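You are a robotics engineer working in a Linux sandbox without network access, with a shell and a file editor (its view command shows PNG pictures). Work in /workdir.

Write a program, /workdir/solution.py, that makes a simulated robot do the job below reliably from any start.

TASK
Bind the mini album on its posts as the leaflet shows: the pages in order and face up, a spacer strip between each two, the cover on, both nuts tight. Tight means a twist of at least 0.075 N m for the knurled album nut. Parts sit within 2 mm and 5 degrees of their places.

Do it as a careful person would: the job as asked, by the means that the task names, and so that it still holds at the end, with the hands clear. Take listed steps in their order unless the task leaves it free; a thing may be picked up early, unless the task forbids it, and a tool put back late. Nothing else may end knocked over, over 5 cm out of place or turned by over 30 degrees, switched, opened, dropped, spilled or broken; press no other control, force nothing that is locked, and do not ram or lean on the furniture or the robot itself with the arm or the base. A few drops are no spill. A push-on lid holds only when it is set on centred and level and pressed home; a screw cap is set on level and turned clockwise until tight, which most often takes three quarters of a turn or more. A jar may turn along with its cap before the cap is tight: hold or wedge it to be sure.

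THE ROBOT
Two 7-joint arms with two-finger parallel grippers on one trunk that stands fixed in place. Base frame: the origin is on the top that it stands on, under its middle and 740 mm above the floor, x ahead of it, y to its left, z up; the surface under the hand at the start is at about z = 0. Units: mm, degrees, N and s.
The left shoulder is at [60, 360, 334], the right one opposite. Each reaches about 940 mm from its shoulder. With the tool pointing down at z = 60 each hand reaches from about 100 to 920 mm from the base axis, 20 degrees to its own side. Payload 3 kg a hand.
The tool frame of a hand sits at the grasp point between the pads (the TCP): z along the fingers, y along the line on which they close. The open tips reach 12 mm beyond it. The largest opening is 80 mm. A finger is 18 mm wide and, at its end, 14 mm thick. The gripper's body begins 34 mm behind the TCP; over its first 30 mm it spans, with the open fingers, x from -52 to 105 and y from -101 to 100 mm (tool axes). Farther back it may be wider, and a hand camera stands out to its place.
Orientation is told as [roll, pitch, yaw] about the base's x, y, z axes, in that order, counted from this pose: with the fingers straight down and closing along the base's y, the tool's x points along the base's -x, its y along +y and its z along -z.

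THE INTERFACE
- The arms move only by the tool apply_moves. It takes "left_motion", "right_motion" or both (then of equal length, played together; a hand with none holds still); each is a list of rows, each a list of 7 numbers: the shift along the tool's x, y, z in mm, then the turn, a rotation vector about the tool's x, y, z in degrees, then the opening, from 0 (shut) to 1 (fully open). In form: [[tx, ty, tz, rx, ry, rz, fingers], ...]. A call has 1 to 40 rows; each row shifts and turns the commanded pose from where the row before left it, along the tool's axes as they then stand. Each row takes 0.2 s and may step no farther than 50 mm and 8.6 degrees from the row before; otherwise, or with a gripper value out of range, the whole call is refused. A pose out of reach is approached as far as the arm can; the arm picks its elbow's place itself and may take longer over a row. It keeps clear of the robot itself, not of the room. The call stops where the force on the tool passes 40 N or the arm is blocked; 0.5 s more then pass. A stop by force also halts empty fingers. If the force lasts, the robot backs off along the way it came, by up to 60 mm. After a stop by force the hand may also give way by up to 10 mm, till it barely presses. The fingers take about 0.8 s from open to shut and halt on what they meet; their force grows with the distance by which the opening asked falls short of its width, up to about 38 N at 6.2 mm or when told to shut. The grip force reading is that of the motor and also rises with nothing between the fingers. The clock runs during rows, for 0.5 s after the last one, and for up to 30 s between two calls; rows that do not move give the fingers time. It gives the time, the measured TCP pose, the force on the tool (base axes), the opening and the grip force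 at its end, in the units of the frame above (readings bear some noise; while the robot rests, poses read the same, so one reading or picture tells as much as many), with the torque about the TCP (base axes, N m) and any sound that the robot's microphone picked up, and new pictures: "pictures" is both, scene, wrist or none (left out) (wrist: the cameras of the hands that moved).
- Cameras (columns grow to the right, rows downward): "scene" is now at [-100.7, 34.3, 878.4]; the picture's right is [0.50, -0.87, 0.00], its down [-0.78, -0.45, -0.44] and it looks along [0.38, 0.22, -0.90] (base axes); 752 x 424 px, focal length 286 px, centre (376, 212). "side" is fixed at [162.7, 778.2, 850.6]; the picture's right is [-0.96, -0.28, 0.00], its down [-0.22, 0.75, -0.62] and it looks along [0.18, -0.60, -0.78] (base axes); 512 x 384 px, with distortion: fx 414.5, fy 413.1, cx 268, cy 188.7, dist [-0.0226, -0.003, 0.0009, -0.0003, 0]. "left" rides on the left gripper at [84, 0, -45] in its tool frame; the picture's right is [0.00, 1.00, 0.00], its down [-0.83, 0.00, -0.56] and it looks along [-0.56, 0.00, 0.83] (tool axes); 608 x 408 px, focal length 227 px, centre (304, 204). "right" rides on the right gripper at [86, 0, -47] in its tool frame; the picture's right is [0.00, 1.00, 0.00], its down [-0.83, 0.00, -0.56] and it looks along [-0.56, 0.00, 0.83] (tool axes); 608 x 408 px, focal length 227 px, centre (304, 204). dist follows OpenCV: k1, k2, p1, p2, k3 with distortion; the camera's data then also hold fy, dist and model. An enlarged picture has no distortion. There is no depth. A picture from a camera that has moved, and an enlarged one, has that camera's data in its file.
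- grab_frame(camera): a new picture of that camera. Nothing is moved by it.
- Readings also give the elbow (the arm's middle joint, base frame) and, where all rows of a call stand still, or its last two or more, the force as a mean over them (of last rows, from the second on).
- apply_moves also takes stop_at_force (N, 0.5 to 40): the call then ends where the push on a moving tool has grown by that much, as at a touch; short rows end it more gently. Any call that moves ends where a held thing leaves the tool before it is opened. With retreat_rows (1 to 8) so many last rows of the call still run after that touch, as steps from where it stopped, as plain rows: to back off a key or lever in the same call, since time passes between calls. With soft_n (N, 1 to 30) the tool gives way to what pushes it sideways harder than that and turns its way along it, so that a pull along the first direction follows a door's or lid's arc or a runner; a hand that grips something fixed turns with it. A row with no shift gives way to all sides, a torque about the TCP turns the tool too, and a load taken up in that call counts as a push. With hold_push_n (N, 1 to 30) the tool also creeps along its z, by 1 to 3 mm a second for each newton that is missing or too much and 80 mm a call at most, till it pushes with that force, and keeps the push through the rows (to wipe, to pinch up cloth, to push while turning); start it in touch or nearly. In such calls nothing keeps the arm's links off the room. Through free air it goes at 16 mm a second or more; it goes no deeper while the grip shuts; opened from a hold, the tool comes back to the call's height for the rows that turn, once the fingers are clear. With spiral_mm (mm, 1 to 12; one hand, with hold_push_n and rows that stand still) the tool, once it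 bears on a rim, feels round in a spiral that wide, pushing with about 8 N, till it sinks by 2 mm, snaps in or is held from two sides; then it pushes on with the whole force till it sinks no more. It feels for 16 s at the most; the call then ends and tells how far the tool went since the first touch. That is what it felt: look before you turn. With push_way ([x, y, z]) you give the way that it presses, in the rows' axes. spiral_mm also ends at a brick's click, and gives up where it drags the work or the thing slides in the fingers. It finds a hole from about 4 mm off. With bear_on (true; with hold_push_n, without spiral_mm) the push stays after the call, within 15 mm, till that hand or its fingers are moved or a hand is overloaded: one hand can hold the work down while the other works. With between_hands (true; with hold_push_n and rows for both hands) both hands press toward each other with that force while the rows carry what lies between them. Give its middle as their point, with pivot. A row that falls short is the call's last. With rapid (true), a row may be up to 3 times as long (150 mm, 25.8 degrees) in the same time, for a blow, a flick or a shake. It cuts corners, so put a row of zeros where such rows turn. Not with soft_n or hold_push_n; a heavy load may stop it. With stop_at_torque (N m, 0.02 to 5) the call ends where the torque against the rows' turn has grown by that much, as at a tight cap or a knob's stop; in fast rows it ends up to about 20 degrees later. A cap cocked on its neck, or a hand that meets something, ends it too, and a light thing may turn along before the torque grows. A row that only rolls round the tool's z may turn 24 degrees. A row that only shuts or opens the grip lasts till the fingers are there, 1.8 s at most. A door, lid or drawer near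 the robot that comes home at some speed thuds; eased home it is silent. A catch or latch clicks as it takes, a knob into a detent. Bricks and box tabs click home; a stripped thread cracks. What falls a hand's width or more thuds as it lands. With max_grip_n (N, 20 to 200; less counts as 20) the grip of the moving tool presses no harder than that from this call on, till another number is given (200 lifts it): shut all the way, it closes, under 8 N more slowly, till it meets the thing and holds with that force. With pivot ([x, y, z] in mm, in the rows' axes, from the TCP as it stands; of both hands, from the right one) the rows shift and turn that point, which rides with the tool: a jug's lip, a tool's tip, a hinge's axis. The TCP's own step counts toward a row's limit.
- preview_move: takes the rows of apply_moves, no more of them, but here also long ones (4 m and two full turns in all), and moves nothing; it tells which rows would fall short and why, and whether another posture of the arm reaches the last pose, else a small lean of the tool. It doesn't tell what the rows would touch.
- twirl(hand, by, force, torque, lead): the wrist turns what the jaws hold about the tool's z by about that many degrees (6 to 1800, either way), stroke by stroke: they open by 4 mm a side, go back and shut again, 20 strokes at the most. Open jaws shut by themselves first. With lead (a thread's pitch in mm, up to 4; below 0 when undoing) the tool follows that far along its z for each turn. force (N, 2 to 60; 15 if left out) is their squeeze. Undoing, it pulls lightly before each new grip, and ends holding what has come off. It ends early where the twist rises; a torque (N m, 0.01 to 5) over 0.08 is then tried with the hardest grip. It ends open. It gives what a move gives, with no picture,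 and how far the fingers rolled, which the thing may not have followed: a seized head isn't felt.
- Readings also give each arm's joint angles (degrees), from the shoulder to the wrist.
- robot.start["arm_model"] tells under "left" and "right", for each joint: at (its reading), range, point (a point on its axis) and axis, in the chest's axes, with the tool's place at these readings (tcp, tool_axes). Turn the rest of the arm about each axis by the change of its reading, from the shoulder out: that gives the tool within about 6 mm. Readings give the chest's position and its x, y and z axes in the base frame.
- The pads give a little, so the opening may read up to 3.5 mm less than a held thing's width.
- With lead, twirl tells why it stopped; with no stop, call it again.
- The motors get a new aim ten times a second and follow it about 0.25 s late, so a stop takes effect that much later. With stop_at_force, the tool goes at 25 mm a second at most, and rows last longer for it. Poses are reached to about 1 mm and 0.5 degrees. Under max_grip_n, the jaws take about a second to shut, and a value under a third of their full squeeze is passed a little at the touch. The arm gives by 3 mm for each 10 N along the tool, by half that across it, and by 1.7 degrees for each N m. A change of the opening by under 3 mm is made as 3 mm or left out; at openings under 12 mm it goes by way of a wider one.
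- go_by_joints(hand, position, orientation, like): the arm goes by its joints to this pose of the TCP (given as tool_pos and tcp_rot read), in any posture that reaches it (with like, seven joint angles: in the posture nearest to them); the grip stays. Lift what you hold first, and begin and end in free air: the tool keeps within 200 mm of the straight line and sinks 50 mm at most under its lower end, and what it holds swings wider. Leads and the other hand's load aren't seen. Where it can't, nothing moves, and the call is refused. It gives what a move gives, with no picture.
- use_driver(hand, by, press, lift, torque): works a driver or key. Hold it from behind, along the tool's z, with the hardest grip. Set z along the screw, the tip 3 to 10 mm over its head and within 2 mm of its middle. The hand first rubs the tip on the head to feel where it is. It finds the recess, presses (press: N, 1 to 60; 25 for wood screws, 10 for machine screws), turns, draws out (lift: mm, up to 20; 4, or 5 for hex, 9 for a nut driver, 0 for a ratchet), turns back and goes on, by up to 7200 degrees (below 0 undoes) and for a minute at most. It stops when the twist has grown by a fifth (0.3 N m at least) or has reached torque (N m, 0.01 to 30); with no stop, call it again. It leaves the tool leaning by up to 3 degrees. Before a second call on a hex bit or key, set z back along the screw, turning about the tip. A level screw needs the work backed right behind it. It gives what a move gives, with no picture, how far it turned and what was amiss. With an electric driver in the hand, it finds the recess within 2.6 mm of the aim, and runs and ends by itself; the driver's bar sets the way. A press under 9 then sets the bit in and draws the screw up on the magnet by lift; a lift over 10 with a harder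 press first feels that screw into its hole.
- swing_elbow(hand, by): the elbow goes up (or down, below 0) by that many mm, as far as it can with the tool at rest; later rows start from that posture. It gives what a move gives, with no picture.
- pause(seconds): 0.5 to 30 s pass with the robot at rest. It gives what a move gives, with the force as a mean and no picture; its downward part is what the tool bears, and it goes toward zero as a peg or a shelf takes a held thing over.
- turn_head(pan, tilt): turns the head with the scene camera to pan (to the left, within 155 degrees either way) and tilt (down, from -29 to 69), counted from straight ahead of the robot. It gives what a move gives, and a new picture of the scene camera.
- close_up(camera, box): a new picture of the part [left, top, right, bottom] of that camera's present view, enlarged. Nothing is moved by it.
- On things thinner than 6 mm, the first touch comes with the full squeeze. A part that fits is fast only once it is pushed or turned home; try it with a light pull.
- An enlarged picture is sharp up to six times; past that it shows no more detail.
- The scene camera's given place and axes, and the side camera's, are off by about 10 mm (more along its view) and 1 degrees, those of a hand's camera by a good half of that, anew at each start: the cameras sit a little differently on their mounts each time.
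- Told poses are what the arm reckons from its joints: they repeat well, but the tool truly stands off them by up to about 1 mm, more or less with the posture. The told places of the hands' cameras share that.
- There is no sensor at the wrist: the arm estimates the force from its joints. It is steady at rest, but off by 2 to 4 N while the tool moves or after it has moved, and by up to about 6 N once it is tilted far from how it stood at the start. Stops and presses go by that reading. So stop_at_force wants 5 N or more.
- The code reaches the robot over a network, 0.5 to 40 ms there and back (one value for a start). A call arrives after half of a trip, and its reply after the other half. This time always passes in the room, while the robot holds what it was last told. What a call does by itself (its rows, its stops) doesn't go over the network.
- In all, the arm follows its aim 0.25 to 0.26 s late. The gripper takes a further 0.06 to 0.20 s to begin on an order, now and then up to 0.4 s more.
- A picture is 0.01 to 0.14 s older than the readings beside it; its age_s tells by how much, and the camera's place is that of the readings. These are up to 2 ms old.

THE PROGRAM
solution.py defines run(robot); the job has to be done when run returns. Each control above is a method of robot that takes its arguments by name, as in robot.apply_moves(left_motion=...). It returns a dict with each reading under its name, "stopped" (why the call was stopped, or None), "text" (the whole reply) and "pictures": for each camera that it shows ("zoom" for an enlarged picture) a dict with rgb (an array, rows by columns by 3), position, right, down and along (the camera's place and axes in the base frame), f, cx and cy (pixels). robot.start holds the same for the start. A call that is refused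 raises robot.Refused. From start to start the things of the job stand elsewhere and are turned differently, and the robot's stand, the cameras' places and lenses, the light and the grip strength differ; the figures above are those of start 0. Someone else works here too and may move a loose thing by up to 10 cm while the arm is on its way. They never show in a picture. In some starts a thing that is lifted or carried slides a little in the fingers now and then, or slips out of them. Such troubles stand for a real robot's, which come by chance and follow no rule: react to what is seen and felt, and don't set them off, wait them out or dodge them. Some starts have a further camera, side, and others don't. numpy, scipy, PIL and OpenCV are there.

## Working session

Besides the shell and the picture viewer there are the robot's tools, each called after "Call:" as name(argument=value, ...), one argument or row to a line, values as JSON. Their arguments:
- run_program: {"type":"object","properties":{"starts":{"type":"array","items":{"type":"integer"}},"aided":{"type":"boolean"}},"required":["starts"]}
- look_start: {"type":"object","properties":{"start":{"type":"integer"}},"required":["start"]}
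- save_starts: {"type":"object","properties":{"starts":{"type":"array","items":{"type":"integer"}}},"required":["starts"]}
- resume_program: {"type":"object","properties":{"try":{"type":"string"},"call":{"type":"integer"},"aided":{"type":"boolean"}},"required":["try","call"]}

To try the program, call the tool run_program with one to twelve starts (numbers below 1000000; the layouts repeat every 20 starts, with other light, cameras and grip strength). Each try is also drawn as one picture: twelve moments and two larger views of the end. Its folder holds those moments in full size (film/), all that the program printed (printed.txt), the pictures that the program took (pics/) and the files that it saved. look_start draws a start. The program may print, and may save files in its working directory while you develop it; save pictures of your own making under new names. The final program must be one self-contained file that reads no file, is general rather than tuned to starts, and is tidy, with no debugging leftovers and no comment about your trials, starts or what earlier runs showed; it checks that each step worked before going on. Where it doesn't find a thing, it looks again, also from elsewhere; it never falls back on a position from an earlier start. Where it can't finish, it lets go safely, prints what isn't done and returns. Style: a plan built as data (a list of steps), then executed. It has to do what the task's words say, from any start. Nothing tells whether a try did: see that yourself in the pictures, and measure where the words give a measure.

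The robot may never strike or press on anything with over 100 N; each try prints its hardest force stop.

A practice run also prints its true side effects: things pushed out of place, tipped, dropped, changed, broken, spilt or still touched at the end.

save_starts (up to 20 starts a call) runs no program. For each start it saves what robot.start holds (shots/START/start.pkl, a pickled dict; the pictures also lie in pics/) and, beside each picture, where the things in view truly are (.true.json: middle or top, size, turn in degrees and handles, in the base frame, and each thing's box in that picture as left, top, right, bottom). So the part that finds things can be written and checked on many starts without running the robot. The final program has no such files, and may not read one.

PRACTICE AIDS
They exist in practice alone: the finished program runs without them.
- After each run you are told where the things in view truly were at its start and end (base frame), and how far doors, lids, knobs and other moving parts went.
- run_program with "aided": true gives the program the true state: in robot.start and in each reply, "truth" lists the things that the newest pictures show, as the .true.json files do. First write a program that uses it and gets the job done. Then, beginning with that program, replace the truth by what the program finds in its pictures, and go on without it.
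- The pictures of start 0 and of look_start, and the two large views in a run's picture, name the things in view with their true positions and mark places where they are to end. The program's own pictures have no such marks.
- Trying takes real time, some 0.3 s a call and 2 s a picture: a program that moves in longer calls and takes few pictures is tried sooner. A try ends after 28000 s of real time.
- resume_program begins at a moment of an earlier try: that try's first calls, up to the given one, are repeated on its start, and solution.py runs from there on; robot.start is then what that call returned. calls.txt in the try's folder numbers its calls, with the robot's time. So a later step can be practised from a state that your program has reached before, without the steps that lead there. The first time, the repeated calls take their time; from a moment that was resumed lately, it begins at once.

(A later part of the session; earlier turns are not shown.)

Call:
run_program(
  starts=[26016,20010,40001,40002,40004,40006,40008,40009,40013,40018],
)

```text
start 26016: the program ran to its end; ended at 1245 s after 841 calls; force stops 0; side effects: none; picture: runs/048_start26016/film.png
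truly, at the start (base frame, mm): blue album page middle [340.0, -20.0, 18.0], turned -90.0 degrees; spacer strip middle [335.0, 465.0, 16.0], turned 0.0 degrees; pink album page middle [255.0, 360.0, 18.0], turned -90.0 degrees; spacer strip middle [335.0, -125.0, 16.0], turned 0.0 degrees; green album page middle [425.0, 360.0, 18.0], turned -90.0 degrees; spacer strip middle [335.0, 515.0, 16.0], turned 0.0 degrees; yellow album page middle [255.0, -20.0, 18.0], turned -90.0 degrees; spacer strip middle [335.0, -175.0, 16.0], turned 0.0 degrees; purple album page middle [340.0, 360.0, 16.0], turned -90.0 degrees; rose-print album cover middle [425.0, -20.0, 16.0], turned -90.0 degrees; knurled album nut middle [360.0, 232.0, 12.0], turned 68.0 degrees; knurled album nut middle [380.0, 130.0, 12.0], turned -90.0 degrees; mini album leaflet middle [619.0, 160.0, 133.0], turned -89.0 degrees; grey craft board middle [350.0, 170.0, 7.0], turned -90.0 degrees; keepsake lid middle [590.0, -450.0, 19.0], turned -90.0 degrees; album back with posts middle [280.0, 170.0, 30.0], turned -90.0 degrees
truly, at the end (base frame, mm): blue album page middle [280.0, 170.0, 15.0], turned -90.0 degrees; spacer strip middle [298.0, 170.0, 30.0], turned 90.0 degrees; pink album page middle [280.0, 170.0, 22.0], turned -90.0 degrees; spacer strip middle [298.0, 170.0, 37.0], turned 90.0 degrees; green album page middle [280.0, 170.0, 29.0], turned -90.0 degrees; spacer strip middle [298.0, 170.0, 23.0], turned 90.0 degrees; yellow album page middle [280.0, 170.0, 36.0], turned -90.0 degrees; spacer strip middle [298.0, 170.0, 16.0], turned 90.0 degrees; purple album page middle [280.0, 170.0, 41.0], turned -90.0 degrees; rose-print album cover middle [280.0, 170.0, 44.0], turned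 -90.0 degrees; knurled album nut middle [298.0, 210.0, 53.0], turned -105.0 degrees; knurled album nut middle [298.0, 130.0, 53.0], turned -135.0 degrees; keepsake box middle [345.0, -450.0, 24.0], turned -90.0 degrees; napkin middle [549.0, 785.0, 25.0], its own corners [[580.0, 877.0, 2.0], [527.0, 819.0, 10.0], [568.0, 668.0, 0.0], [619.0, 694.0, 48.0]], 18% lying open; keepsake lid middle [590.0, -450.0, 19.0], turned -90.0 degrees
The leaflet's order: blue, pink, green, yellow, purple
  Trying again: the spacer slipped out of the fingers
  INJECT move nut 25 -12 [323.1 159.8 46.9] h-0.1 t0.2
  Trying again: no grip fits the nut where it lies
The album is bound.

start 20010: the program ran to its end; ended at 1184 s after 979 calls; force stops 6, the hardest at 57 N; side effects: none; picture: runs/048_start20010/film.png
truly, at the start (base frame, mm): blue album page middle [340.0, -20.0, 18.0], turned -90.0 degrees; spacer strip middle [335.0, 465.0, 16.0], turned 0.0 degrees; pink album page middle [255.0, 360.0, 18.0], turned -90.0 degrees; spacer strip middle [335.0, -125.0, 16.0], turned 0.0 degrees; green album page middle [425.0, 360.0, 18.0], turned -90.0 degrees; spacer strip middle [335.0, 515.0, 16.0], turned 0.0 degrees; yellow album page middle [255.0, -20.0, 18.0], turned -90.0 degrees; spacer strip middle [335.0, -175.0, 16.0], turned 0.0 degrees; purple album page middle [340.0, 360.0, 16.0], turned -90.0 degrees; rose-print album cover middle [425.0, -20.0, 16.0], turned -90.0 degrees; knurled album nut middle [398.0, 204.0, 12.0], turned 132.0 degrees; knurled album nut middle [380.0, 130.0, 12.0], turned -90.0 degrees; mini album leaflet middle [620.0, 170.0, 133.0], turned -90.0 degrees; grey craft board middle [350.0, 170.0, 7.0],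 turned -90.0 degrees; keepsake lid middle [590.0, -450.0, 19.0], turned -90.0 degrees; album back with posts middle [280.0, 170.0, 30.0], turned -90.0 degrees
truly, at the end (base frame, mm): blue album page middle [369.0, 300.0, 20.0], turned 77.0 degrees; spacer strip middle [352.0, 304.0, 25.0], turned -103.0 degrees; pink album page middle [370.0, 299.0, 27.0], turned 77.0 degrees; spacer strip middle [353.0, 304.0, 32.0], turned -103.0 degrees; green album page middle [373.0, 298.0, 34.0], turned 77.0 degrees; spacer strip middle [355.0, 303.0, 39.0], turned -103.0 degrees; yellow album page middle [374.0, 298.0, 41.0], turned 77.0 degrees; spacer strip middle [357.0, 303.0, 46.0], turned -103.0 degrees; purple album page middle [375.0, 298.0, 46.0], turned 77.0 degrees; rose-print album cover middle [375.0, 298.0, 49.0], turned 76.0 degrees; knurled album nut middle [407.0, 123.0, 12.0], turned 159.0 degrees; knurled album nut middle [369.0, 341.0, 62.0], turned 63.0 degrees; keepsake box middle [345.0, -450.0, 24.0], turned -90.0 degrees; napkin middle [549.0, 785.0, 25.0], its own corners [[580.0, 877.0, 2.0], [527.0, 819.0, 10.0], [568.0, 668.0, 0.0], [619.0, 694.0, 48.0]], 18% lying open; keepsake lid middle [590.0, -450.0, 19.0], turned -90.0 degrees; album back with posts middle [372.0, 299.0, 35.0], turned 77.0 degrees
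The leaflet's order: blue, pink, green, yellow, purple
  Trying again: the nut did not take the thread
  Trying again: the nut has shifted in the fingers
  Trying again: the nut is not where it was
  Trying again: the nut has moved
  Trying again: the fingers did not get hold of the nut
  Trying again: the fingers did not get hold of the nut
  Trying again: the nut did not take the thread
  Trying again: no grip fits the nut where it lies
  Trying again: no grip fits the nut where it lies
  Trying again: the nut has moved
  Trying again: the nut has moved
  Trying again: the nut has moved
  Trying again: the nut has moved
  Trying again: the nut has moved
Stopped: it went wrong too often
Not done: screw the first nut tight; screw the second nut tight; make sure the first nut is still tight; clear the hands

start 40001: the program ran to its end; ended at 1136 s after 1043 calls; force stops 0; side effects: none; picture: runs/048_start40001/film.png
truly, at the start (base frame, mm): blue album page middle [340.0, -20.0, 18.0], turned -90.0 degrees; spacer strip middle [335.0, 465.0, 16.0], turned 0.0 degrees; pink album page middle [255.0, 360.0, 18.0], turned -90.0 degrees; spacer strip middle [335.0, -125.0, 16.0], turned 0.0 degrees; green album page middle [425.0, 360.0, 18.0], turned -90.0 degrees; spacer strip middle [335.0, 515.0, 16.0], turned 0.0 degrees; yellow album page middle [255.0, -20.0, 18.0], turned -90.0 degrees; spacer strip middle [335.0, -175.0, 16.0], turned 0.0 degrees; purple album page middle [340.0, 360.0, 16.0], turned -90.0 degrees; rose-print album cover middle [425.0, -20.0, 16.0], turned -90.0 degrees; knurled album nut middle [380.0, 210.0, 12.0], turned -90.0 degrees; knurled album nut middle [365.0, 141.0, 12.0], turned 16.0 degrees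; mini album leaflet middle [607.0, 152.0, 133.0], turned -90.0 degrees; grey craft board middle [350.0, 170.0, 7.0], turned -90.0 degrees; album back with posts middle [280.0, 170.0, 30.0], turned -90.0 degrees; keepsake lid middle [590.0, -450.0, 19.0], turned -90.0 degrees
truly, at the end (base frame, mm): blue album page middle [280.0, 171.0, 15.0], turned -90.0 degrees; spacer strip middle [299.0, 171.0, 16.0], turned 90.0 degrees; pink album page middle [281.0, 171.0, 22.0], turned -90.0 degrees; spacer strip middle [299.0, 171.0, 30.0], turned 90.0 degrees; green album page middle [280.0, 171.0, 29.0], turned -90.0 degrees; spacer strip middle [299.0, 171.0, 23.0], turned 90.0 degrees; yellow album page middle [280.0, 171.0, 36.0], turned -90.0 degrees; spacer strip middle [299.0, 171.0, 37.0], turned 90.0 degrees; purple album page middle [288.0, 308.0, 13.0], turned -90.0 degrees; rose-print album cover middle [425.0, -20.0, 16.0], turned -90.0 degrees; knurled album nut middle [380.0, 210.0, 12.0], turned -90.0 degrees; knurled album nut middle [365.0, 141.0, 12.0], turned 16.0 degrees; keepsake box middle [345.0, -450.0, 24.0], turned -90.0 degrees; napkin middle [549.0, 785.0, 25.0], its own corners [[579.0, 877.0, 2.0], [527.0, 819.0, 10.0], [568.0, 668.0, 0.0], [619.0, 694.0, 48.0]], 18% lying open; keepsake lid middle [590.0, -450.0, 19.0], turned -90.0 degrees
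The leaflet's order: blue, pink, green, yellow, purple
  Trying again: the purple slipped out of the fingers
  Trying again: the purple slipped out of the fingers
  Trying again: the fingers did not get hold of the purple
  Trying again: the fingers did not get hold of the purple
  Trying again: the fingers did not get hold of the purple
  Trying again: the fingers did not get hold of the purple
  Trying again: the fingers did not get hold of the purple
  Trying again: the fingers did not get hold of the purple
  Trying again: the fingers did not get hold of the purple
  Trying again: the fingers did not get hold of the purple
  Trying again: the fingers did not get hold of the purple
  Trying again: the fingers did not get hold of the purple
  Trying again: the fingers did not get hold of the purple
  Trying again: the fingers did not get hold of the purple
Stopped: it went wrong too often
Not done: put on page 5; put on the cover; screw the first nut tight; screw the second nut tight; make sure the first nut is still tight; clear the hands

start 40002: the program ran to its end; ended at 1253 s after 908 calls; force stops 0; side effects: none; picture: runs/048_start40002/film.png
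truly, at the start (base frame, mm): blue album page middle [340.0, -20.0, 18.0], turned -90.0 degrees; spacer strip middle [335.0, 465.0, 16.0], turned 0.0 degrees; pink album page middle [255.0, 360.0, 18.0], turned -90.0 degrees; spacer strip middle [335.0, -125.0, 16.0], turned 0.0 degrees; green album page middle [425.0, 360.0, 18.0], turned -90.0 degrees; spacer strip middle [335.0, 515.0, 16.0], turned 0.0 degrees; yellow album page middle [255.0, -20.0, 18.0], turned -90.0 degrees; spacer strip middle [335.0, -175.0, 16.0], turned 0.0 degrees; purple album page middle [340.0, 360.0, 16.0], turned -90.0 degrees; rose-print album cover middle [425.0, -20.0, 16.0], turned -90.0 degrees; knurled album nut middle [396.0, 220.0, 12.0], turned 76.0 degrees; knurled album nut middle [380.0, 130.0, 12.0], turned -90.0 degrees; mini album leaflet middle [619.0, 201.0, 133.0], turned -91.0 degrees; grey craft board middle [350.0, 170.0, 7.0], turned -90.0 degrees; keepsake lid middle [590.0, -450.0, 19.0], turned -90.0 degrees; album back with posts middle [280.0, 170.0, 30.0], turned -90.0 degrees
truly, at the end (base frame, mm): blue album page middle [280.0, 170.0, 15.0], turned -90.0 degrees; spacer strip middle [298.0, 171.0, 16.0], turned 90.0 degrees; pink album page middle [280.0, 171.0, 22.0], turned -90.0 degrees; spacer strip middle [299.0, 171.0, 37.0], turned 90.0 degrees; green album page middle [280.0, 171.0, 29.0], turned -90.0 degrees; spacer strip middle [298.0, 170.0, 23.0], turned 90.0 degrees; yellow album page middle [280.0, 171.0, 36.0], turned -90.0 degrees; spacer strip middle [298.0, 171.0, 30.0], turned 90.0 degrees; purple album page middle [280.0, 170.0, 41.0], turned -89.0 degrees; rose-print album cover middle [280.0, 171.0, 44.0], turned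 -89.0 degrees; knurled album nut middle [351.0, 105.0, 12.0], turned 165.0 degrees; knurled album nut middle [299.0, 131.0, 53.0], turned -134.0 degrees; keepsake box middle [345.0, -450.0, 24.0], turned -90.0 degrees; napkin middle [549.0, 785.0, 25.0], its own corners [[579.0, 877.0, 2.0], [527.0, 819.0, 10.0], [568.0, 668.0, 0.0], [619.0, 694.0, 48.0]], 18% lying open; keepsake lid middle [590.0, -450.0, 19.0], turned -90.0 degrees
The leaflet's order: blue, pink, green, yellow, purple
  INJECT move nut 28 -68 [327.5 102.3 58.6] h90.2 t0.3
  Trying again: the nut is not where it was
  Trying again: no grip fits the nut where it lies
  Trying again: the nut is not where it was
  Trying again: no grip fits the nut where it lies
  Trying again: no grip fits the nut where it lies
  Trying again: no grip fits the nut where it lies
  Trying again: no grip fits the nut where it lies
  Trying again: no grip fits the nut where it lies
  Trying again: no grip fits the nut where it lies
  Trying again: no grip fits the nut where it lies
  Trying again: no grip fits the nut where it lies
  Trying again: no grip fits the nut where it lies
  Trying again: no grip fits the nut where it lies
  Trying again: no grip fits the nut where it lies
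Stopped: it went wrong too often
Not done: screw the second nut tight; make sure the first nut is still tight; clear the hands

start 40004: the program ran to its end; ended at 1181 s after 817 calls; force stops 0; side effects: none; picture: runs/048_start40004/film.png
truly, at the start (base frame, mm): blue album page middle [340.0, -20.0, 18.0], turned -90.0 degrees; spacer strip middle [335.0, 465.0, 16.0], turned 0.0 degrees; pink album page middle [255.0, 360.0, 18.0], turned -90.0 degrees; spacer strip middle [335.0, -125.0, 16.0], turned 0.0 degrees; green album page middle [425.0, 360.0, 18.0], turned -90.0 degrees; spacer strip middle [335.0, 515.0, 16.0], turned 0.0 degrees; yellow album page middle [255.0, -20.0, 18.0], turned -90.0 degrees; spacer strip middle [335.0, -175.0, 16.0], turned 0.0 degrees; purple album page middle [340.0, 360.0, 16.0], turned -90.0 degrees; rose-print album cover middle [425.0, -20.0, 16.0], turned -90.0 degrees; knurled album nut middle [380.0, 210.0, 12.0], turned -90.0 degrees; knurled album nut middle [380.0, 130.0, 12.0], turned -90.0 degrees; mini album leaflet middle [609.0, 150.0, 133.0], turned -90.0 degrees; grey craft board middle [350.0, 170.0, 7.0], turned -90.0 degrees; album back with posts middle [280.0, 170.0, 30.0], turned -90.0 degrees; keepsake lid middle [590.0, -450.0, 19.0], turned -90.0 degrees
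truly, at the end (base frame, mm): blue album page middle [280.0, 170.0, 15.0], turned -89.0 degrees; spacer strip middle [299.0, 171.0, 30.0], turned 91.0 degrees; pink album page middle [280.0, 170.0, 22.0], turned -89.0 degrees; spacer strip middle [299.0, 171.0, 16.0], turned 91.0 degrees; green album page middle [280.0, 170.0, 29.0], turned -89.0 degrees; spacer strip middle [299.0, 171.0, 23.0], turned 91.0 degrees; yellow album page middle [280.0, 171.0, 36.0], turned -89.0 degrees; spacer strip middle [299.0, 171.0, 37.0], turned 91.0 degrees; purple album page middle [280.0, 171.0, 41.0], turned -89.0 degrees; rose-print album cover middle [280.0, 170.0, 44.0], turned -89.0 degrees; knurled album nut middle [298.0, 210.0, 53.0], turned 45.0 degrees; knurled album nut middle [299.0, 130.0, 53.0], turned -135.0 degrees; keepsake box middle [345.0, -450.0, 24.0], turned -90.0 degrees; napkin middle [549.0, 785.0, 25.0], its own corners [[580.0, 877.0, 2.0], [527.0, 819.0, 10.0], [568.0, 668.0, 0.0], [619.0, 694.0, 48.0]], 18% lying open; keepsake lid middle [590.0, -450.0, 19.0], turned -90.0 degrees
The leaflet's order: blue, pink, green, yellow, purple
  INJECT move nut 40 0 [339.3 171.7 48.0] h-0.0 t0.2
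  Trying again: no grip fits the nut where it lies
The album is bound.

start 40006: the program ran to its end; ended at 1714 s after 1005 calls; force stops 0; side effects: none; picture: runs/048_start40006/film.png
truly, at the start (base frame, mm): blue album page middle [290.0, 80.0, 18.0], turned -90.0 degrees; spacer strip middle [285.0, 565.0, 16.0], turned 0.0 degrees; pink album page middle [205.0, 460.0, 18.0], turned -90.0 degrees; spacer strip middle [285.0, -25.0, 16.0], turned 0.0 degrees; green album page middle [375.0, 460.0, 18.0], turned -90.0 degrees; spacer strip middle [285.0, 615.0, 16.0], turned 0.0 degrees; yellow album page middle [205.0, 80.0, 18.0], turned -90.0 degrees; spacer strip middle [285.0, -75.0, 16.0], turned 0.0 degrees; purple album page middle [290.0, 460.0, 16.0], turned -90.0 degrees; rose-print album cover middle [375.0, 80.0, 16.0], turned -90.0 degrees; knurled album nut middle [330.0, 310.0, 12.0], turned -90.0 degrees; knurled album nut middle [330.0, 230.0, 12.0], turned -90.0 degrees; mini album leaflet middle [564.0, 252.0, 133.0], turned -92.0 degrees; keepsake lid middle [540.0, -350.0, 19.0], turned -90.0 degrees; grey craft board middle [300.0, 270.0, 7.0], turned -90.0 degrees; album back with posts middle [230.0, 270.0, 30.0], turned -90.0 degrees
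truly, at the end (base frame, mm): blue album page middle [228.0, 270.0, 17.0], turned -91.0 degrees; spacer strip middle [246.0, 270.0, 17.0], turned 89.0 degrees; pink album page middle [228.0, 270.0, 24.0], turned -91.0 degrees; spacer strip middle [247.0, 270.0, 31.0], turned 89.0 degrees; green album page middle [229.0, 270.0, 31.0], turned -91.0 degrees; spacer strip middle [248.0, 269.0, 38.0], turned 89.0 degrees; yellow album page middle [230.0, 270.0, 38.0], turned -91.0 degrees; spacer strip middle [247.0, 270.0, 24.0], turned 89.0 degrees; purple album page middle [230.0, 270.0, 43.0], turned -91.0 degrees; rose-print album cover middle [231.0, 270.0, 47.0], turned -91.0 degrees; knurled album nut middle [250.0, 309.0, 54.0], turned -113.0 degrees; knurled album nut middle [249.0, 229.0, 54.0], turned -136.0 degrees; keepsake box middle [295.0, -350.0, 24.0], turned -90.0 degrees; napkin middle [499.0, 885.0, 25.0], its own corners [[530.0, 977.0, 2.0], [477.0, 919.0, 10.0], [518.0, 768.0, 0.0], [569.0, 794.0, 48.0]], 18% lying open
The leaflet's order: blue, pink, green, yellow, purple
  INJECT move nut 28 -68 [278.0 203.6 58.1] h89.9 t0.4
  Trying again: the nut is not where it was
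  Trying again: no grip fits the nut where it lies
  Trying again: the nut slipped out of the fingers
The album is bound.

start 40008: the program ran to its end; ended at 1306 s after 903 calls; force stops 1, the hardest at 40 N; side effects: none; picture: runs/048_start40008/film.png
truly, at the start (base frame, mm): blue album page middle [340.0, 80.0, 18.0], turned -90.0 degrees; spacer strip middle [335.0, 565.0, 16.0], turned 0.0 degrees; pink album page middle [255.0, 460.0, 18.0], turned -90.0 degrees; spacer strip middle [335.0, -25.0, 16.0], turned 0.0 degrees; green album page middle [425.0, 460.0, 18.0], turned -90.0 degrees; spacer strip middle [335.0, 615.0, 16.0], turned 0.0 degrees; yellow album page middle [255.0, 80.0, 18.0], turned -90.0 degrees; spacer strip middle [335.0, -75.0, 16.0], turned 0.0 degrees; purple album page middle [340.0, 460.0, 16.0], turned -90.0 degrees; rose-print album cover middle [425.0, 80.0, 16.0], turned -90.0 degrees; knurled album nut middle [367.0, 316.0, 12.0], turned -117.0 degrees; knurled album nut middle [380.0, 230.0, 12.0], turned -90.0 degrees; mini album leaflet middle [612.0, 253.0, 133.0], turned -90.0 degrees; grey craft board middle [350.0, 270.0, 7.0], turned -90.0 degrees; keepsake lid middle [590.0, -350.0, 19.0], turned -90.0 degrees; album back with posts middle [280.0, 270.0, 30.0], turned -90.0 degrees
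truly, at the end (base frame, mm): blue album page middle [281.0, 271.0, 15.0], turned -90.0 degrees; spacer strip middle [299.0, 271.0, 23.0], turned 90.0 degrees; pink album page middle [281.0, 271.0, 22.0], turned -90.0 degrees; spacer strip middle [299.0, 271.0, 30.0], turned 90.0 degrees; green album page middle [281.0, 271.0, 29.0], turned -90.0 degrees; spacer strip middle [299.0, 271.0, 37.0], turned 90.0 degrees; yellow album page middle [281.0, 270.0, 36.0], turned -90.0 degrees; spacer strip middle [299.0, 271.0, 16.0], turned 90.0 degrees; purple album page middle [281.0, 271.0, 41.0], turned -90.0 degrees; rose-print album cover middle [281.0, 271.0, 44.0], turned -90.0 degrees; knurled album nut middle [299.0, 311.0, 53.0], turned 15.0 degrees; knurled album nut middle [299.0, 231.0, 53.0], turned -135.0 degrees; keepsake box middle [345.0, -350.0, 24.0], turned -90.0 degrees; napkin middle [549.0, 885.0, 25.0], its own corners [[580.0, 977.0, 2.0], [527.0, 919.0, 10.0], [568.0, 768.0, 0.0], [619.0, 794.0, 48.0]], 18% lying open
The leaflet's order: blue, pink, green, yellow, purple
  INJECT move nut 32 -40 [331.3 232.0 47.0] h-0.2 t0.1
  Trying again: no grip fits the nut where it lies
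The album is bound.

start 40009: the program ran to its end; ended at 1281 s after 944 calls; force stops 0; side effects: none; picture: runs/048_start40009/film.png
truly, at the start (base frame, mm): blue album page middle [340.0, -20.0, 18.0], turned -90.0 degrees; spacer strip middle [335.0, 465.0, 16.0], turned 0.0 degrees; pink album page middle [255.0, 360.0, 18.0], turned -90.0 degrees; spacer strip middle [335.0, -125.0, 16.0], turned 0.0 degrees; green album page middle [425.0, 360.0, 18.0], turned -90.0 degrees; spacer strip middle [335.0, 515.0, 16.0], turned 0.0 degrees; yellow album page middle [255.0, -20.0, 18.0], turned -90.0 degrees; spacer strip middle [335.0, -175.0, 16.0], turned 0.0 degrees; purple album page middle [340.0, 360.0, 16.0], turned -90.0 degrees; rose-print album cover middle [425.0, -20.0, 16.0], turned -90.0 degrees; knurled album nut middle [380.0, 210.0, 12.0], turned -90.0 degrees; knurled album nut middle [373.0, 140.0, 12.0], turned -73.0 degrees; mini album leaflet middle [620.0, 170.0, 133.0], turned -90.0 degrees; grey craft board middle [350.0, 170.0, 7.0], turned -90.0 degrees; keepsake lid middle [590.0, -450.0, 19.0], turned -90.0 degrees; album back with posts middle [280.0, 170.0, 30.0], turned -90.0 degrees
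truly, at the end (base frame, mm): blue album page middle [280.0, 171.0, 15.0], turned -90.0 degrees; spacer strip middle [298.0, 170.0, 30.0], turned 90.0 degrees; pink album page middle [280.0, 171.0, 22.0], turned -90.0 degrees; spacer strip middle [298.0, 171.0, 16.0], turned 90.0 degrees; green album page middle [280.0, 170.0, 29.0], turned -90.0 degrees; spacer strip middle [298.0, 170.0, 23.0], turned 90.0 degrees; yellow album page middle [280.0, 170.0, 36.0], turned -90.0 degrees; spacer strip middle [299.0, 170.0, 37.0], turned 90.0 degrees; purple album page middle [280.0, 170.0, 41.0], turned -90.0 degrees; rose-print album cover middle [280.0, 170.0, 44.0], turned -90.0 degrees; knurled album nut middle [298.0, 210.0, 53.0], turned -39.0 degrees; knurled album nut middle [299.0, 130.0, 53.0], turned -116.0 degrees; keepsake box middle [345.0, -450.0, 24.0], turned -90.0 degrees; napkin middle [549.0, 785.0, 25.0], its own corners [[580.0, 877.0, 2.0], [527.0, 819.0, 10.0], [568.0, 668.0, 0.0], [619.0, 694.0, 48.0]], 18% lying open; keepsake lid middle [590.0, -450.0, 19.0], turned -90.0 degrees
The leaflet's order: blue, pink, green, yellow, purple
  INJECT move nut 28 -68 [325.6 103.8 58.5] h90.0 t0.0
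  Trying again: the nut is not where it was
  Trying again: no grip fits the nut where it lies
  Trying again: no grip fits the nut where it lies
The album is bound.

start 40013: the program ran to its end; ended at 1274 s after 875 calls; force stops 0; side effects: none; picture: runs/048_start40013/film.png
truly, at the start (base frame, mm): blue album page middle [340.0, -20.0, 18.0], turned -90.0 degrees; spacer strip middle [335.0, 465.0, 16.0], turned 0.0 degrees; pink album page middle [255.0, 360.0, 18.0], turned -90.0 degrees; spacer strip middle [335.0, -125.0, 16.0], turned 0.0 degrees; green album page middle [425.0, 360.0, 18.0], turned -90.0 degrees; spacer strip middle [335.0, 515.0, 16.0], turned 0.0 degrees; yellow album page middle [255.0, -20.0, 18.0], turned -90.0 degrees; spacer strip middle [335.0, -175.0, 16.0], turned 0.0 degrees; purple album page middle [340.0, 360.0, 16.0], turned -90.0 degrees; rose-print album cover middle [425.0, -20.0, 16.0], turned -90.0 degrees; knurled album nut middle [380.0, 210.0, 12.0], turned -90.0 degrees; knurled album nut middle [377.0, 147.0, 12.0], turned -170.0 degrees; mini album leaflet middle [612.0, 166.0, 133.0], turned -90.0 degrees; keepsake lid middle [590.0, -450.0, 19.0], turned -90.0 degrees; grey craft board middle [350.0, 170.0, 7.0], turned -90.0 degrees; album back with posts middle [280.0, 170.0, 30.0], turned -90.0 degrees
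truly, at the end (base frame, mm): blue album page middle [281.0, 170.0, 15.0], turned -90.0 degrees; spacer strip middle [299.0, 170.0, 30.0], turned 90.0 degrees; pink album page middle [281.0, 170.0, 22.0], turned -90.0 degrees; spacer strip middle [299.0, 170.0, 16.0], turned 90.0 degrees; green album page middle [281.0, 170.0, 29.0], turned -90.0 degrees; spacer strip middle [299.0, 170.0, 37.0], turned 90.0 degrees; yellow album page middle [281.0, 170.0, 36.0], turned -90.0 degrees; spacer strip middle [299.0, 170.0, 23.0], turned 90.0 degrees; purple album page middle [281.0, 170.0, 41.0], turned -90.0 degrees; rose-print album cover middle [281.0, 170.0, 44.0], turned -90.0 degrees; knurled album nut middle [299.0, 210.0, 53.0], turned 94.0 degrees; knurled album nut middle [299.0, 130.0, 53.0], turned 145.0 degrees; keepsake box middle [345.0, -450.0, 24.0], turned -90.0 degrees; napkin middle [549.0, 785.0, 25.0], its own corners [[580.0, 877.0, 2.0], [527.0, 819.0, 10.0], [568.0, 668.0, 0.0], [619.0, 694.0, 48.0]], 18% lying open; keepsake lid middle [590.0, -450.0, 19.0], turned -90.0 degrees
The leaflet's order: blue, pink, green, yellow, purple
  Trying again: the spacer slipped out of the fingers
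  INJECT move nut 46 -45 [345.4 126.2 46.1] h-0.2 t0.3
  Trying again: no grip fits the nut where it lies
The album is bound.

start 40018: the program ran to its end; ended at 1442 s after 1218 calls; force stops 0; side effects: none; picture: runs/048_start40018/film.png
truly, at the start (base frame, mm): blue album page middle [290.0, 30.0, 18.0], turned -90.0 degrees; spacer strip middle [285.0, 515.0, 16.0], turned 0.0 degrees; pink album page middle [205.0, 410.0, 18.0], turned -90.0 degrees; spacer strip middle [285.0, -75.0, 16.0], turned 0.0 degrees; green album page middle [375.0, 410.0, 18.0], turned -90.0 degrees; spacer strip middle [285.0, 565.0, 16.0], turned 0.0 degrees; yellow album page middle [205.0, 30.0, 18.0], turned -90.0 degrees; spacer strip middle [285.0, -125.0, 16.0], turned 0.0 degrees; purple album page middle [290.0, 410.0, 16.0], turned -90.0 degrees; rose-print album cover middle [375.0, 30.0, 16.0], turned -90.0 degrees; knurled album nut middle [330.0, 260.0, 12.0], turned -90.0 degrees; knurled album nut middle [330.0, 180.0, 12.0], turned -90.0 degrees; mini album leaflet middle [570.0, 223.0, 133.0], turned -89.0 degrees; keepsake lid middle [540.0, -400.0, 19.0], turned -90.0 degrees; grey craft board middle [300.0, 220.0, 7.0], turned -90.0 degrees; album back with posts middle [230.0, 220.0, 30.0], turned -90.0 degrees
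truly, at the end (base frame, mm): blue album page middle [230.0, 221.0, 15.0], turned -90.0 degrees; spacer strip middle [249.0, 221.0, 16.0], turned 90.0 degrees; pink album page middle [230.0, 221.0, 22.0], turned -89.0 degrees; spacer strip middle [248.0, 221.0, 30.0], turned 91.0 degrees; green album page middle [230.0, 221.0, 29.0], turned -89.0 degrees; spacer strip middle [248.0, 221.0, 37.0], turned 91.0 degrees; yellow album page middle [230.0, 221.0, 36.0], turned -89.0 degrees; spacer strip middle [249.0, 221.0, 23.0], turned 91.0 degrees; purple album page middle [230.0, 221.0, 41.0], turned -89.0 degrees; rose-print album cover middle [230.0, 221.0, 44.0], turned -89.0 degrees; knurled album nut middle [248.0, 261.0, 53.0], turned 74.0 degrees; knurled album nut middle [249.0, 181.0, 53.0], turned -135.0 degrees; keepsake box middle [295.0, -400.0, 24.0], turned -90.0 degrees; napkin middle [499.0, 835.0, 25.0], its own corners [[530.0, 927.0, 2.0], [477.0, 869.0, 10.0], [518.0, 718.0, 0.0], [569.0, 744.0, 48.0]], 18% lying open; keepsake lid middle [540.0, -400.0, 19.0], turned -90.0 degrees
The leaflet's order: blue, pink, green, yellow, purple
  Trying again: the blue slipped out of the fingers
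  Trying again: no grip fits the pink where it lies
  Trying again: no grip fits the pink where it lies
  Trying again: the pink slipped out of the fingers
  Trying again: the yellow slipped out of the fingers
  INJECT move nut 32 -40 [280.3 180.3 44.5] h-0.0 t0.1
  Trying again: no grip fits the nut where it lies
The album is bound.
```

```bash
cd /workdir; cp dev/final_027.py solution.py; L=runs/048_start20010/log.txt; n=$(grep -n "Step 17" $L | cut -d: -f1); tail -n +$n $L | grep -v "    view\|drawn" | cut -c1-230 | head -90
```

```text
Step 17: screw the first nut tight   [1005s]
  t 710 515
  choice ('right', True, 135) [42.0, 30.7, 20.9, 116.9, -18.1, 35.5, -14.8]
  look nut [380.2 129.7 18.3] h0.0 t0.1
  choice ('right', True, 135) [28.6, 33.3, 27.5, 118.1, -26.7, 34.5, -60.6]
  close nut [380.2 129.6 18.2] h0.0 t0.1 s 0.79
  grip overlap 8.6 width 17.9 hand [379.7 130.4 21.7] h134.9 t0.0
  held nut s 0.86 change [ 0.02 -0.22 -0.25  0.13 -0.17  0.1 ] at [297.5 128.4 75.3] h-44.5 t0.3
  held nut s 0.89 change [-0.11 -0.04  0.28  0.05  0.02 -0.  ] at [298.7 129.8 69.6] h-45.0 t0.3
    stopped right [299.4 130.8 67.3] h90.4 t0.2 w 17.9: stopped in row 2 (right hand): the force on the tool changed by as much as was asked; the commanded pose now l
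  nut down [299.1 129.7 63.7] h-44.5 t0.4 post [298.3 130.4  66. ]
    stopped right [298.3 131.6 70.8] h90.0 t0.1 w 17.9: stopped in row 2 (right hand): the force on the tool changed by as much as was asked; the commanded pose now l
  nut down [297.9 130.5 67.2] h-44.9 t0.3 post [298.3 130.4  66. ]
  twirl [298.2 131.9 73.3] h90.1 t0.3 w 28.9 ', tilt: [22.4, 62.9]\nfingers rolled: 360.0\nstrokes: 4' T [-0.1, 0.07, -0.06]
  nut s 0.83 -0.2 -39.9 41.4 tilt 5.9 expected 41.2 stack 35.0
  twirl [298.7 133.3 69.4] h89.1 t0.6 w 29.6 ', tilt: [22.4, 62.9]\nfingers rolled: 720.0\nstrokes: 6' T [-0.2, -0.02, -0.01]
  nut s 0.91 0.3 -37.1 39.1 tilt 0.2 expected 39.8 stack 35.0
  twirl [301.8 134.6 65.8] h90.2 t0.4 w 28.9 ', tilt: [22.4, 62.9]\nfingers rolled: 720.0\nstrokes: 6' T [-0.24, 0.09, 0.02]
  nut s 0.89 2.7 -36.7 37.5 tilt 0.3 expected 37.5 stack 35.0
  nut s 0.73 2.3 -38.1 38.9 tilt 1.6 expected 37.5 stack 35.0
  twirl [313.2 138.4 68.6] h-51.8 t0.9 w 29.2 ', tilt: [22.4, 62.9]\nfingers rolled: 489.0\nstrokes: 5\nstopped: the twist at the wrist rose to the torque asked for' T [-0.15, 0.15, 0.05]
  nut s 0.27 0.6 -39.5 41.3 tilt 2.3 expected 37.8 stack 35.0
  nut s 0.13 -0.0 -39.5 36.8 tilt 2.3 expected 37.8 stack 35.0
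  fell to [324.4 131.2 61.1] h0.0 t0.6
  Trying again: the nut did not take the thread   [1733s]
  choice ('right', True, 90) [54.2, 23.1, 1.0, 112.6, 22.8, 60.9, 41.4]
  look nut [324.9 130.9 59.6] h-0.0 t0.7
  choice ('right', True, 135) [53.6, 19.9, 8.0, 125.8, -4.3, 34.5, -25.4]
  look nut [325.4 130.8 59.8] h-0.0 t0.3
  close nut [325.2 130.9 59.4] h-0.0 t0.1 s 0.77
  grip overlap 8.2 width 17.9 hand [325.4 130.8 63.3] h135.2 t0.2
  held nut s 0.88 change [ 0.26 -0.86 -0.    5.41  5.49  0.05] at [297.8 130.4 73.5] h-45.6 t7.8
  Trying again: the nut has shifted in the fingers   [1772s]
    stopped right [383.0 131.9 59.3] h134.9 t7.6 w 17.9: stopped in row 9 (right hand): the force on the tool passed its limit at 40 N (the readings are from after the
    short right [340.0 -15.8 62.1] h135.5 t8.3 of [339.7 -19.6 46.9] h135.3 t7.7 ', tilt: [22.4, 62.9]\nstops so far: 1, the hardest at 40 N'
    stopped right [259.3 -21.0 61.8] h134.9 t8.8 w 17.9: stopped in row 7 (right hand): the force on the tool passed its limit at 57 N (the readings are from after the
    stopped right [426.9 -17.1 64.1] h135.4 t8.6 w 17.9: stopped in row 10 (right hand): the force on the tool passed its limit at 40 N (the readings are from after th
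    short right [340.1 365.5 62.9] h135.2 t7.6 of [339.6 361.6 46.9] h135.3 t7.7 ', tilt: [22.4, 62.9]\nstops so far: 3, the hardest at 57 N'
    stopped right [339.4 366.1 63.2] h135.2 t7.4 w 17.9: stopped in row 2 (right hand): the force on the tool changed by as much as was asked; the commanded pose now l
  choice ('right', True, 135) [63.7, 64.9, 12.9, 52.7, -20.3, 67.1, -57.0]
  look nut [373.3 276.7 21.6] h-0.0 t0.3
  choice ('right', True, 135) [41.3, 41.0, 19.1, 100.9, -19.0, 41.4, -64.6]
  Trying again: the nut is not where it was   [1920s]
  seen nut: [333.2 372.2 26.4] h0.0 t0.3
  choice ('right', True, 90) [46.6, 16.2, 3.7, 100.9, 18.2, 79.8, 44.5]
  look nut [333.1 377.7 20.2] h-0.0 t0.4
  choice ('right', True, 90) [62.6, 62.6, 12.5, 56.2, -12.4, 62.3, -15.7]
    short right [334.7 382.1 55.2] h90.1 t1.2 of [333.1 377.7 44.2] h90.0 t0.0 ', tilt: [22.4, 62.9]\nstops so far: 3, the hardest at 57 N'
  close nut [331.8 379.8 18.0] h-0.0 t0.5 s 0.11
    short right [333.9 378.8 85.3] h89.9 t0.2 of [334.7 382.1 97.0] h90.1 t1.2 ', tilt: [22.4, 62.9]\nstops so far: 3, the hardest at 57 N'
  Trying again: the nut has moved   [1949s]
  choice ('right', True, 90) [63.2, 65.1, 12.2, 52.9, -12.7, 62.9, -15.7]
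  look nut [319.4 380.7 18.8] h-0.0 t0.1
  choice ('right', True, 0) [63.1, 64.3, 12.3, 54.3, -12.7, 62.4, -15.5]
  look nut [319.0 381.1 18.7] h0.0 t0.2
  close nut [319.2 381.4 18.0] h0.0 t0.1 s 0.76
    stopped right [319.5 381.7 26.3] h-0.1 t0.1 w 32.4: stopped in row 5 (right hand): the force on the tool changed by as much as was asked; the commanded pose now l
  grip overlap 3.7 width 32.4 hand [319.5 381.7 26.3] h-0.1 t0.1
  Trying again: the fingers did not get hold of the nut   [1974s]
  choice ('right', True, 90) [60.2, 65.2, 19.8, 54.1, -20.2, 63.6, 78.2]
  look nut [319.6 380.0 19.4] h-0.0 t0.4
  choice ('right', True, 45) [54.1, 68.7, 32.8, 53.0, -33.6, 66.0, -7.8]
  look nut [319.0 380.6 18.8] h-0.0 t0.1
    stopped right [324.0 384.2 79.7] h44.3 t1.6 w 39.8: stopped in row 2 (right hand): the force on the tool passed its limit at 55 N (the readings are from after the
  close nut [319.2 381.0 18.4] h-0.0 t0.2 s 0.82
    stopped right [320.1 387.7 71.7] h44.6 t1.4 w 32.4: stopped in row 3 (right hand): the force on the tool passed its limit at 53 N (the readings are from after the
    short right [319.0 387.5 57.4] h44.9 t1.3 of [319.2 381.0 35.4] h45.0 t0.0 ', tilt: [22.4, 62.9]\nstops so far: 5, the hardest at 57 N'
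    stopped right [319.0 386.4 55.1] h44.8 t1.7 w 32.4: stopped in row 2 (right hand): the force on the tool passed its limit at 40 N (the readings are from after the
    stopped right [319.2 381.7 34.2] h44.7 t0.9 w 32.4: stopped in row 4 (right hand): the force on the tool changed by as much as was asked; the commanded pose now l
  grip overlap -3.8 width 32.4 hand [319.2 381.7 34.2] h44.7 t0.9
  Trying again: the fingers did not get hold of the nut   [2045s]
  choice ('right', True, 90) [58.0, 65.1, 24.0, 54.3, -24.6, 64.8, 35.0]
  look nut [324.9 377.9 19.8] h-0.0 t0.7
  choice ('right', True, 90) [55.5, 67.5, 29.4, 53.6, -29.9, 65.1, -8.8]
  close nut [325.0 379.0 18.3] h-0.0 t0.1 s 0.80
  grip overlap 8.7 width 17.9 hand [324.8 379.5 21.4] h90.0 t0.4
  held nut s 0.93 change [-0.33  0.22 -0.07 -0.02  0.14 -0.01] at [297.0 129.2 73.5] h-0.0 t0.6
  held nut s 0.92 change [-0.27  0.02 -0.1  -0.01 -0.01  0.02] at [298.3 129.9 70.5] h0.0 t0.6
  nut down [298.9 130.3 62.0] h0.0 t0.6 post [298.3 130.4  66. ]
  twirl [299.5 131.1 63.4] h110.0 t0.5 w 0.0 ', tilt: [22.4, 62.9]\nstops so far: 6, the hardest at 57 N\nfingers rolled: 160.0\nstrokes: 2\nstopped: the grip shut on nothing' T [-0.19, -0.06, 0.05]
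  nut s 0.00 -0.0 -40.0 41.6 tilt 0.0 expected 41.6 stack 35.0
  nut s 0.38 0.2 -39.4 44.1 tilt 3.0 expected 41.6 stack 35.0
  fell to [329.6 129.3 3.8] h-0.0 t0.2
  Trying again: the nut did not take the thread   [2103s]
    by joints right [329.7 -619.8 299.6] h-45.1 t0.2 [-44.1, -28.5, 0.2, 152.2, 0.1, 56.5, 1.1] None
    by joints right [409.7 110.3 280.1] h45.0 t0.1 [54.5, 9.3, -1.2, 114.6, 0.3, 56.0, 8.2] None
    by joints right [329.5 -620.2 300.3] h-45.0 t0.2 [-43.9, -28.6, -0.1, 152.2, 0.2, 56.4, 0.9] None
  Trying again: no grip fits the nut where it lies   [2115s]
    by joints right [409.8 110.1 279.9] h45.2 t0.1 [53.3, 9.4, 0.1, 114.4, -0.2, 56.1, 8.3] None
  seen nut: [326.4 128.8 10.6] h0.0 t0.3 | [237.6 411.9 10.0] h-0.0 t0.2
```

View /workdir/runs/048_start20010/film.png

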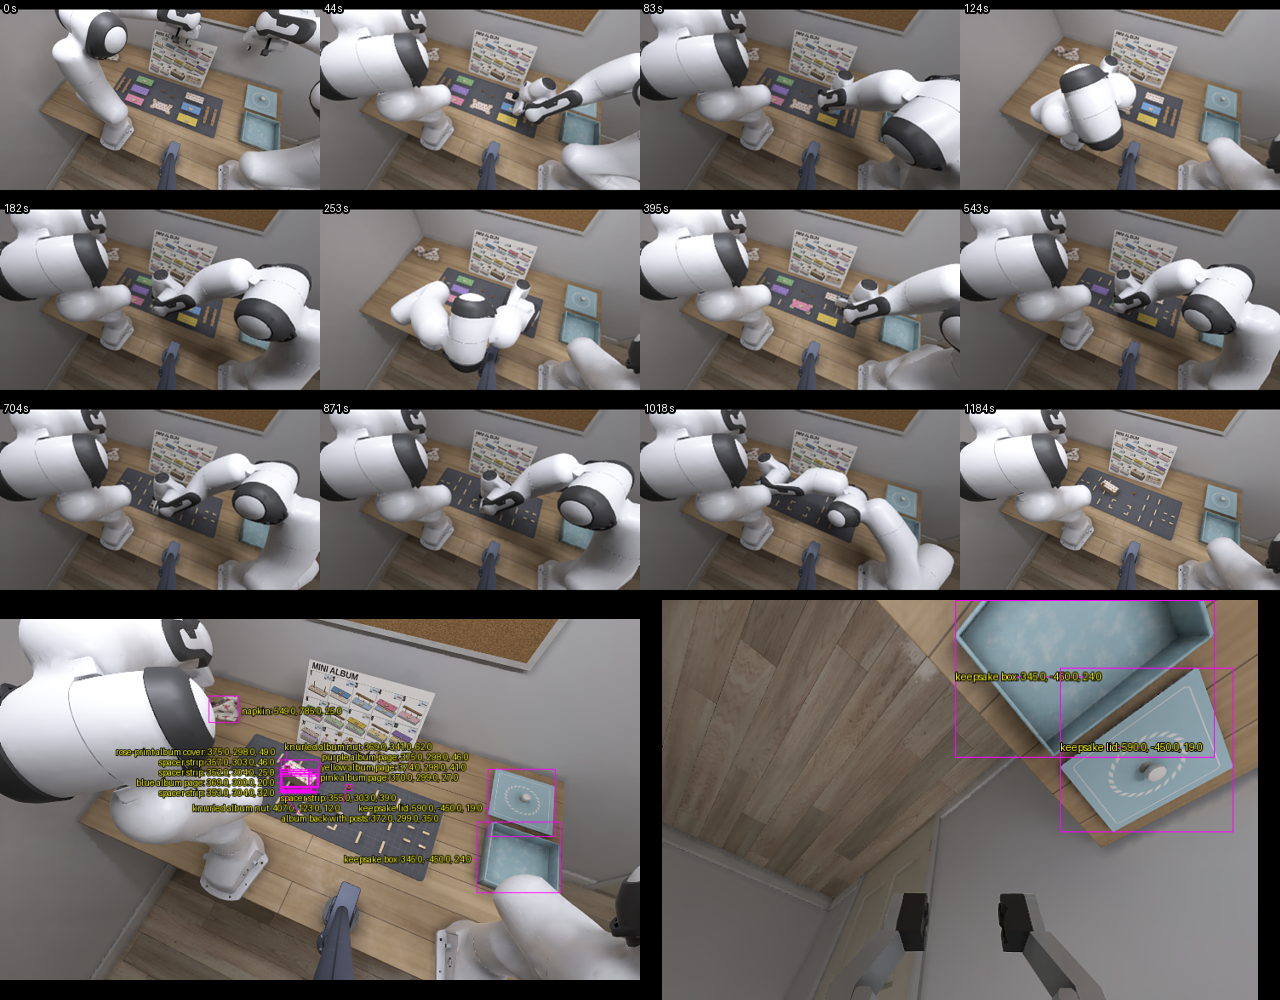

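```bash
cd /workdir; for r in runs/048_*; do echo "== $r"; grep "  twirl \|nut down\|  nut s" $r/log.txt | sed -e "s/', tilt: \[[^]]*\]//" -e 's/\\nstops so far[^\\]*//' -e 's/\\nfingers rolled: / r/' -e 's/\\nstrokes: / n/' -e 's/\\nstopped: the twist.*for/ ROSE/' | grep "twirl\|down" | cut -c1-90 | awk '{printf "%s | ", $0} END {print ""}' | sed -e 's/  twirl //g' -e 's/ T \[[^]]*\]//g' -e 's/ t0\.[0-9] w [0-9.]*//g' -e "s/'//g" | cut -c1-900; done
```

```text
== runs/048_start20010
  nut down [299.1 129.7 63.7] h-44.5 t0.4 post [298.3 130.4  66. ] |   nut down [297.9 130.5 67.2] h-44.9 t0.3 post [298.3 130.4  66. ] | [298.2 131.9 73.3] h90.1  r360.0 n4 | [298.7 133.3 69.4] h89.1  r720.0 n6 | [301.8 134.6 65.8] h90.2  r720.0 n6 | [313.2 138.4 68.6] h-51.8  r489.0 n5 ROSE |   nut down [298.9 130.3 62.0] h0.0 t0.6 post [298.3 130.4  66. ] | [299.5 131.1 63.4] h110.0  r160.0 n2\nstopped: the grip shut on nothing | 
== runs/048_start26016
  nut down [297.7 131.2 64.1] h-45.1 t0.3 post [297.6 131.4  65.8] | [298.4 130.2 67.4] h90.1  r360.0 n4 | [298.8 129.8 64.7] h89.2  r720.0 n6 | [299.1 130.2 63.0] h90.0  r720.0 n6 | [298.2 130.1 63.0] h87.6  r345.0 n5 ROSE | [298.5 131.4 63.1] h86.5  r2.0 n2 ROSE |   nut down [297.9 211.8 63.7] h-90.0 t0.3 post [297.8 211.4  65.8] | [298.3 210.4 67.2] h89.4  r360.0 n4 | [299.1 210.3 65.4] h89.8 t1.3 w 29.2  r720.0 n6 | [299.1 209.3 63.6] h89.5  r720.0 n6 | [298.6 209.7 62.7] h87.8  r334.0 n5 ROSE | [298.6 211.3 63.0] h84.4  r2.0 n2 ROSE | [298.6 130.9 61.6] h85.9  r2.0 n2 ROSE | 
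== runs/048_start40001

== runs/048_start40002
  nut down [299.4 130.7 63.9] h-44.0 t0.2 post [298.9 130.8  66.1] | [299.9 130.8 67.0] h89.6  r360.0 n4 | [299.3 130.0 64.9] h89.1  r720.0 n6 | [299.4 129.8 63.5] h89.2 t1.0 w 29.0  r720.0 n6 | [298.7 130.2 62.6] h87.7  r344.0 n5 ROSE | [299.2 130.6 63.0] h85.3  r2.0 n2 ROSE | 
== runs/048_start40004
  nut down [299.4 131.0 64.6] h-45.2 t0.4 post [299.2 131.   67.1] | [299.5 129.5 67.2] h89.7  r360.0 n4 | [299.1 128.8 64.9] h89.6  r720.0 n6 | [299.2 129.8 65.7] h89.4  r720.0 n6 | [298.4 129.7 64.3] h87.9  r344.0 n5 ROSE | [299.9 130.9 63.3] h85.6  r2.0 n2 ROSE |   nut down [299.1 210.8 64.2] h-89.6 t1.0 post [299.2 211.   67.1] | [299.9 209.7 68.1] h89.7  r360.0 n4 | [299.4 210.0 65.3] h89.5  r720.0 n6 | [299.7 209.4 64.3] h89.5  r720.0 n6 | [298.7 209.7 63.3] h88.0  r335.0 n5 ROSE | [299.2 211.5 63.4] h85.7  r2.0 n2 ROSE | [299.5 130.7 62.6] h86.0  r2.0 n2 ROSE | 
== runs/048_start40006
  nut down [249.1 230.5 64.5] h-44.6 t0.7 post [249.  230.7  66.2] | [249.6 230.7 66.7] h89.6  r360.0 n4 | [249.3 230.2 66.2] h89.0  r720.0 n6 | [249.7 231.0 64.8] h89.6  r720.0 n6 | [249.3 230.2 64.1] h147.4  r339.0 n5 ROSE | [248.9 231.1 62.9] h85.2  r2.0 n2 ROSE |   nut down [249.8 310.5 64.4] h25.2 t0.5 post [248.9 310.7  66.2] |   nut down [248.3 310.6 68.8] h25.1 t0.6 post [248.9 310.7  66.2] | [246.7 310.1 71.2] h169.0  r230.0 n8 | [246.9 310.4 71.1] h169.0  r0.0 n0\nstopped: the wrist has no room to  | [247.6 309.5 70.8] h174.8  r130.0 n4 | [248.0 310.5 70.2] h128.7  r450.0 n8 | [248.5 310.1 69.2] h148.1  r270.0 n6 | [250.2 309.4 68.6] h149.3  r360.0 n8 | [250.0 308.9 68.1] h168.8  r260.0 n8 | [249.7 309.3 68.1] h168.8  r0.0 n0\nstopped: the arm has no room for t | [250.3 308.9 67.5] h164.8  r100.0 n3 | [249.1 309.9 63.9] h169.2  r230.0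 n8 | [249.1 309.9 63.9] h169.2  r0.0 n0\nst
== runs/048_start40008
  nut down [299.4 231.0 64.6] h-45.6 t0.5 post [299.5 231.5  66.8] | [299.1 230.3 67.5] h90.0  r360.0 n4 | [298.9 230.5 66.6] h90.2  r720.0 n6 | [299.0 230.1 64.8] h88.8  r720.0 n6 | [299.2 230.5 64.1] h147.0  r350.0 n5 ROSE | [299.4 231.2 63.4] h84.2  r2.0 n2 ROSE |   nut down [299.1 311.6 64.5] h-90.0 t0.6 post [299.6 311.5  66.8] | [298.8 311.2 67.3] h90.4  r360.0 n3 | [298.8 310.5 66.0] h89.9  r720.0 n6 | [299.5 311.2 64.4] h89.9  r720.0 n6 | [298.2 311.0 63.2] h147.5  r345.0 n5 ROSE | [298.8 311.4 63.3] h84.8  r2.0 n2 ROSE | [299.2 231.1 62.2] h85.4  r2.0 n2 ROSE | 
== runs/048_start40009
  nut down [297.9 131.4 64.3] h-44.4 t0.4 post [297.8 131.8  66.3] | [298.7 130.8 66.9] h89.5  r360.0 n4 | [298.2 130.4 65.6] h89.6  r720.0 n6 | [298.1 130.2 64.2] h89.0  r720.0 n6 | [298.2 131.1 62.4] h76.2  r344.0 n5 ROSE | [298.2 131.9 63.3] h74.6  r2.0 n2 ROSE |   nut down [298.1 211.9 64.2] h-45.1 t0.0 post [298.1 211.8  66.3] | [298.6 211.8 66.6] h89.8  r360.0 n4 | [298.7 210.4 66.0] h89.9  r720.0 n6 | [298.2 210.2 63.7] h89.6  r720.0 n6 | [298.1 211.1 64.1] h92.5  r334.0 n5 ROSE | [298.2 211.3 63.5] h64.3  r23.0 n2 ROSE | [298.5 131.5 62.3] h75.0  r2.0 n2 ROSE | 
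== runs/048_start40013
  nut down [298.6 130.3 64.0] h-44.8 t0.7 post [298.9 130.4  66.4] | [298.5 130.5 66.2] h90.1  r360.0 n4 | [298.7 130.3 64.9] h89.2  r720.0 n6 | [298.9 129.7 64.3] h89.7  r720.0 n6 | [298.8 129.3 62.6] h68.1  r366.0 n5 ROSE | [298.6 130.6 63.2] h66.2  r22.0 n2 ROSE |   nut down [298.9 210.3 64.0] h-43.9 t0.2 post [298.6 210.4  66.4] | [298.0 209.8 67.6] h89.6  r360.0 n4 | [298.1 209.9 66.2] h89.5  r720.0 n6 | [298.2 209.9 64.6] h89.0  r720.0 n6 | [298.8 209.5 62.9] h135.6  r360.0 n5 ROSE | [298.9 211.2 62.9] h74.8  r2.0 n2 ROSE | [299.2 130.3 62.0] h67.2  r22.0 n2 ROSE | 
== runs/048_start40018
  nut down [248.3 180.5 63.4] h-45.4 t0.7 post [248.4 180.   65.6] | [248.3 179.7 67.4] h89.3  r360.0 n4 | [248.5 180.5 64.5] h88.8  r720.0 n6 | [248.1 179.8 63.8] h89.6  r720.0 n6 | [248.5 179.8 62.8] h88.1  r335.0 n5 ROSE | [248.1 179.5 62.4] h85.3  r2.0 n2 ROSE |   nut down [248.5 259.9 63.2] h-90.2 t0.1 post [248.3 260.   65.6] | [248.6 260.6 66.2] h90.0  r360.0 n3 | [247.7 259.1 65.1] h89.6  r720.0 n5 | [248.4 260.1 62.4] h89.7  r720.0 n5 | [248.2 260.4 63.2] h146.8  r341.0 n4 ROSE | [248.1 260.2 62.9] h84.7  r2.0 n2 ROSE | [248.2 179.7 61.9] h85.5  r2.0 n2 ROSE | 
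```

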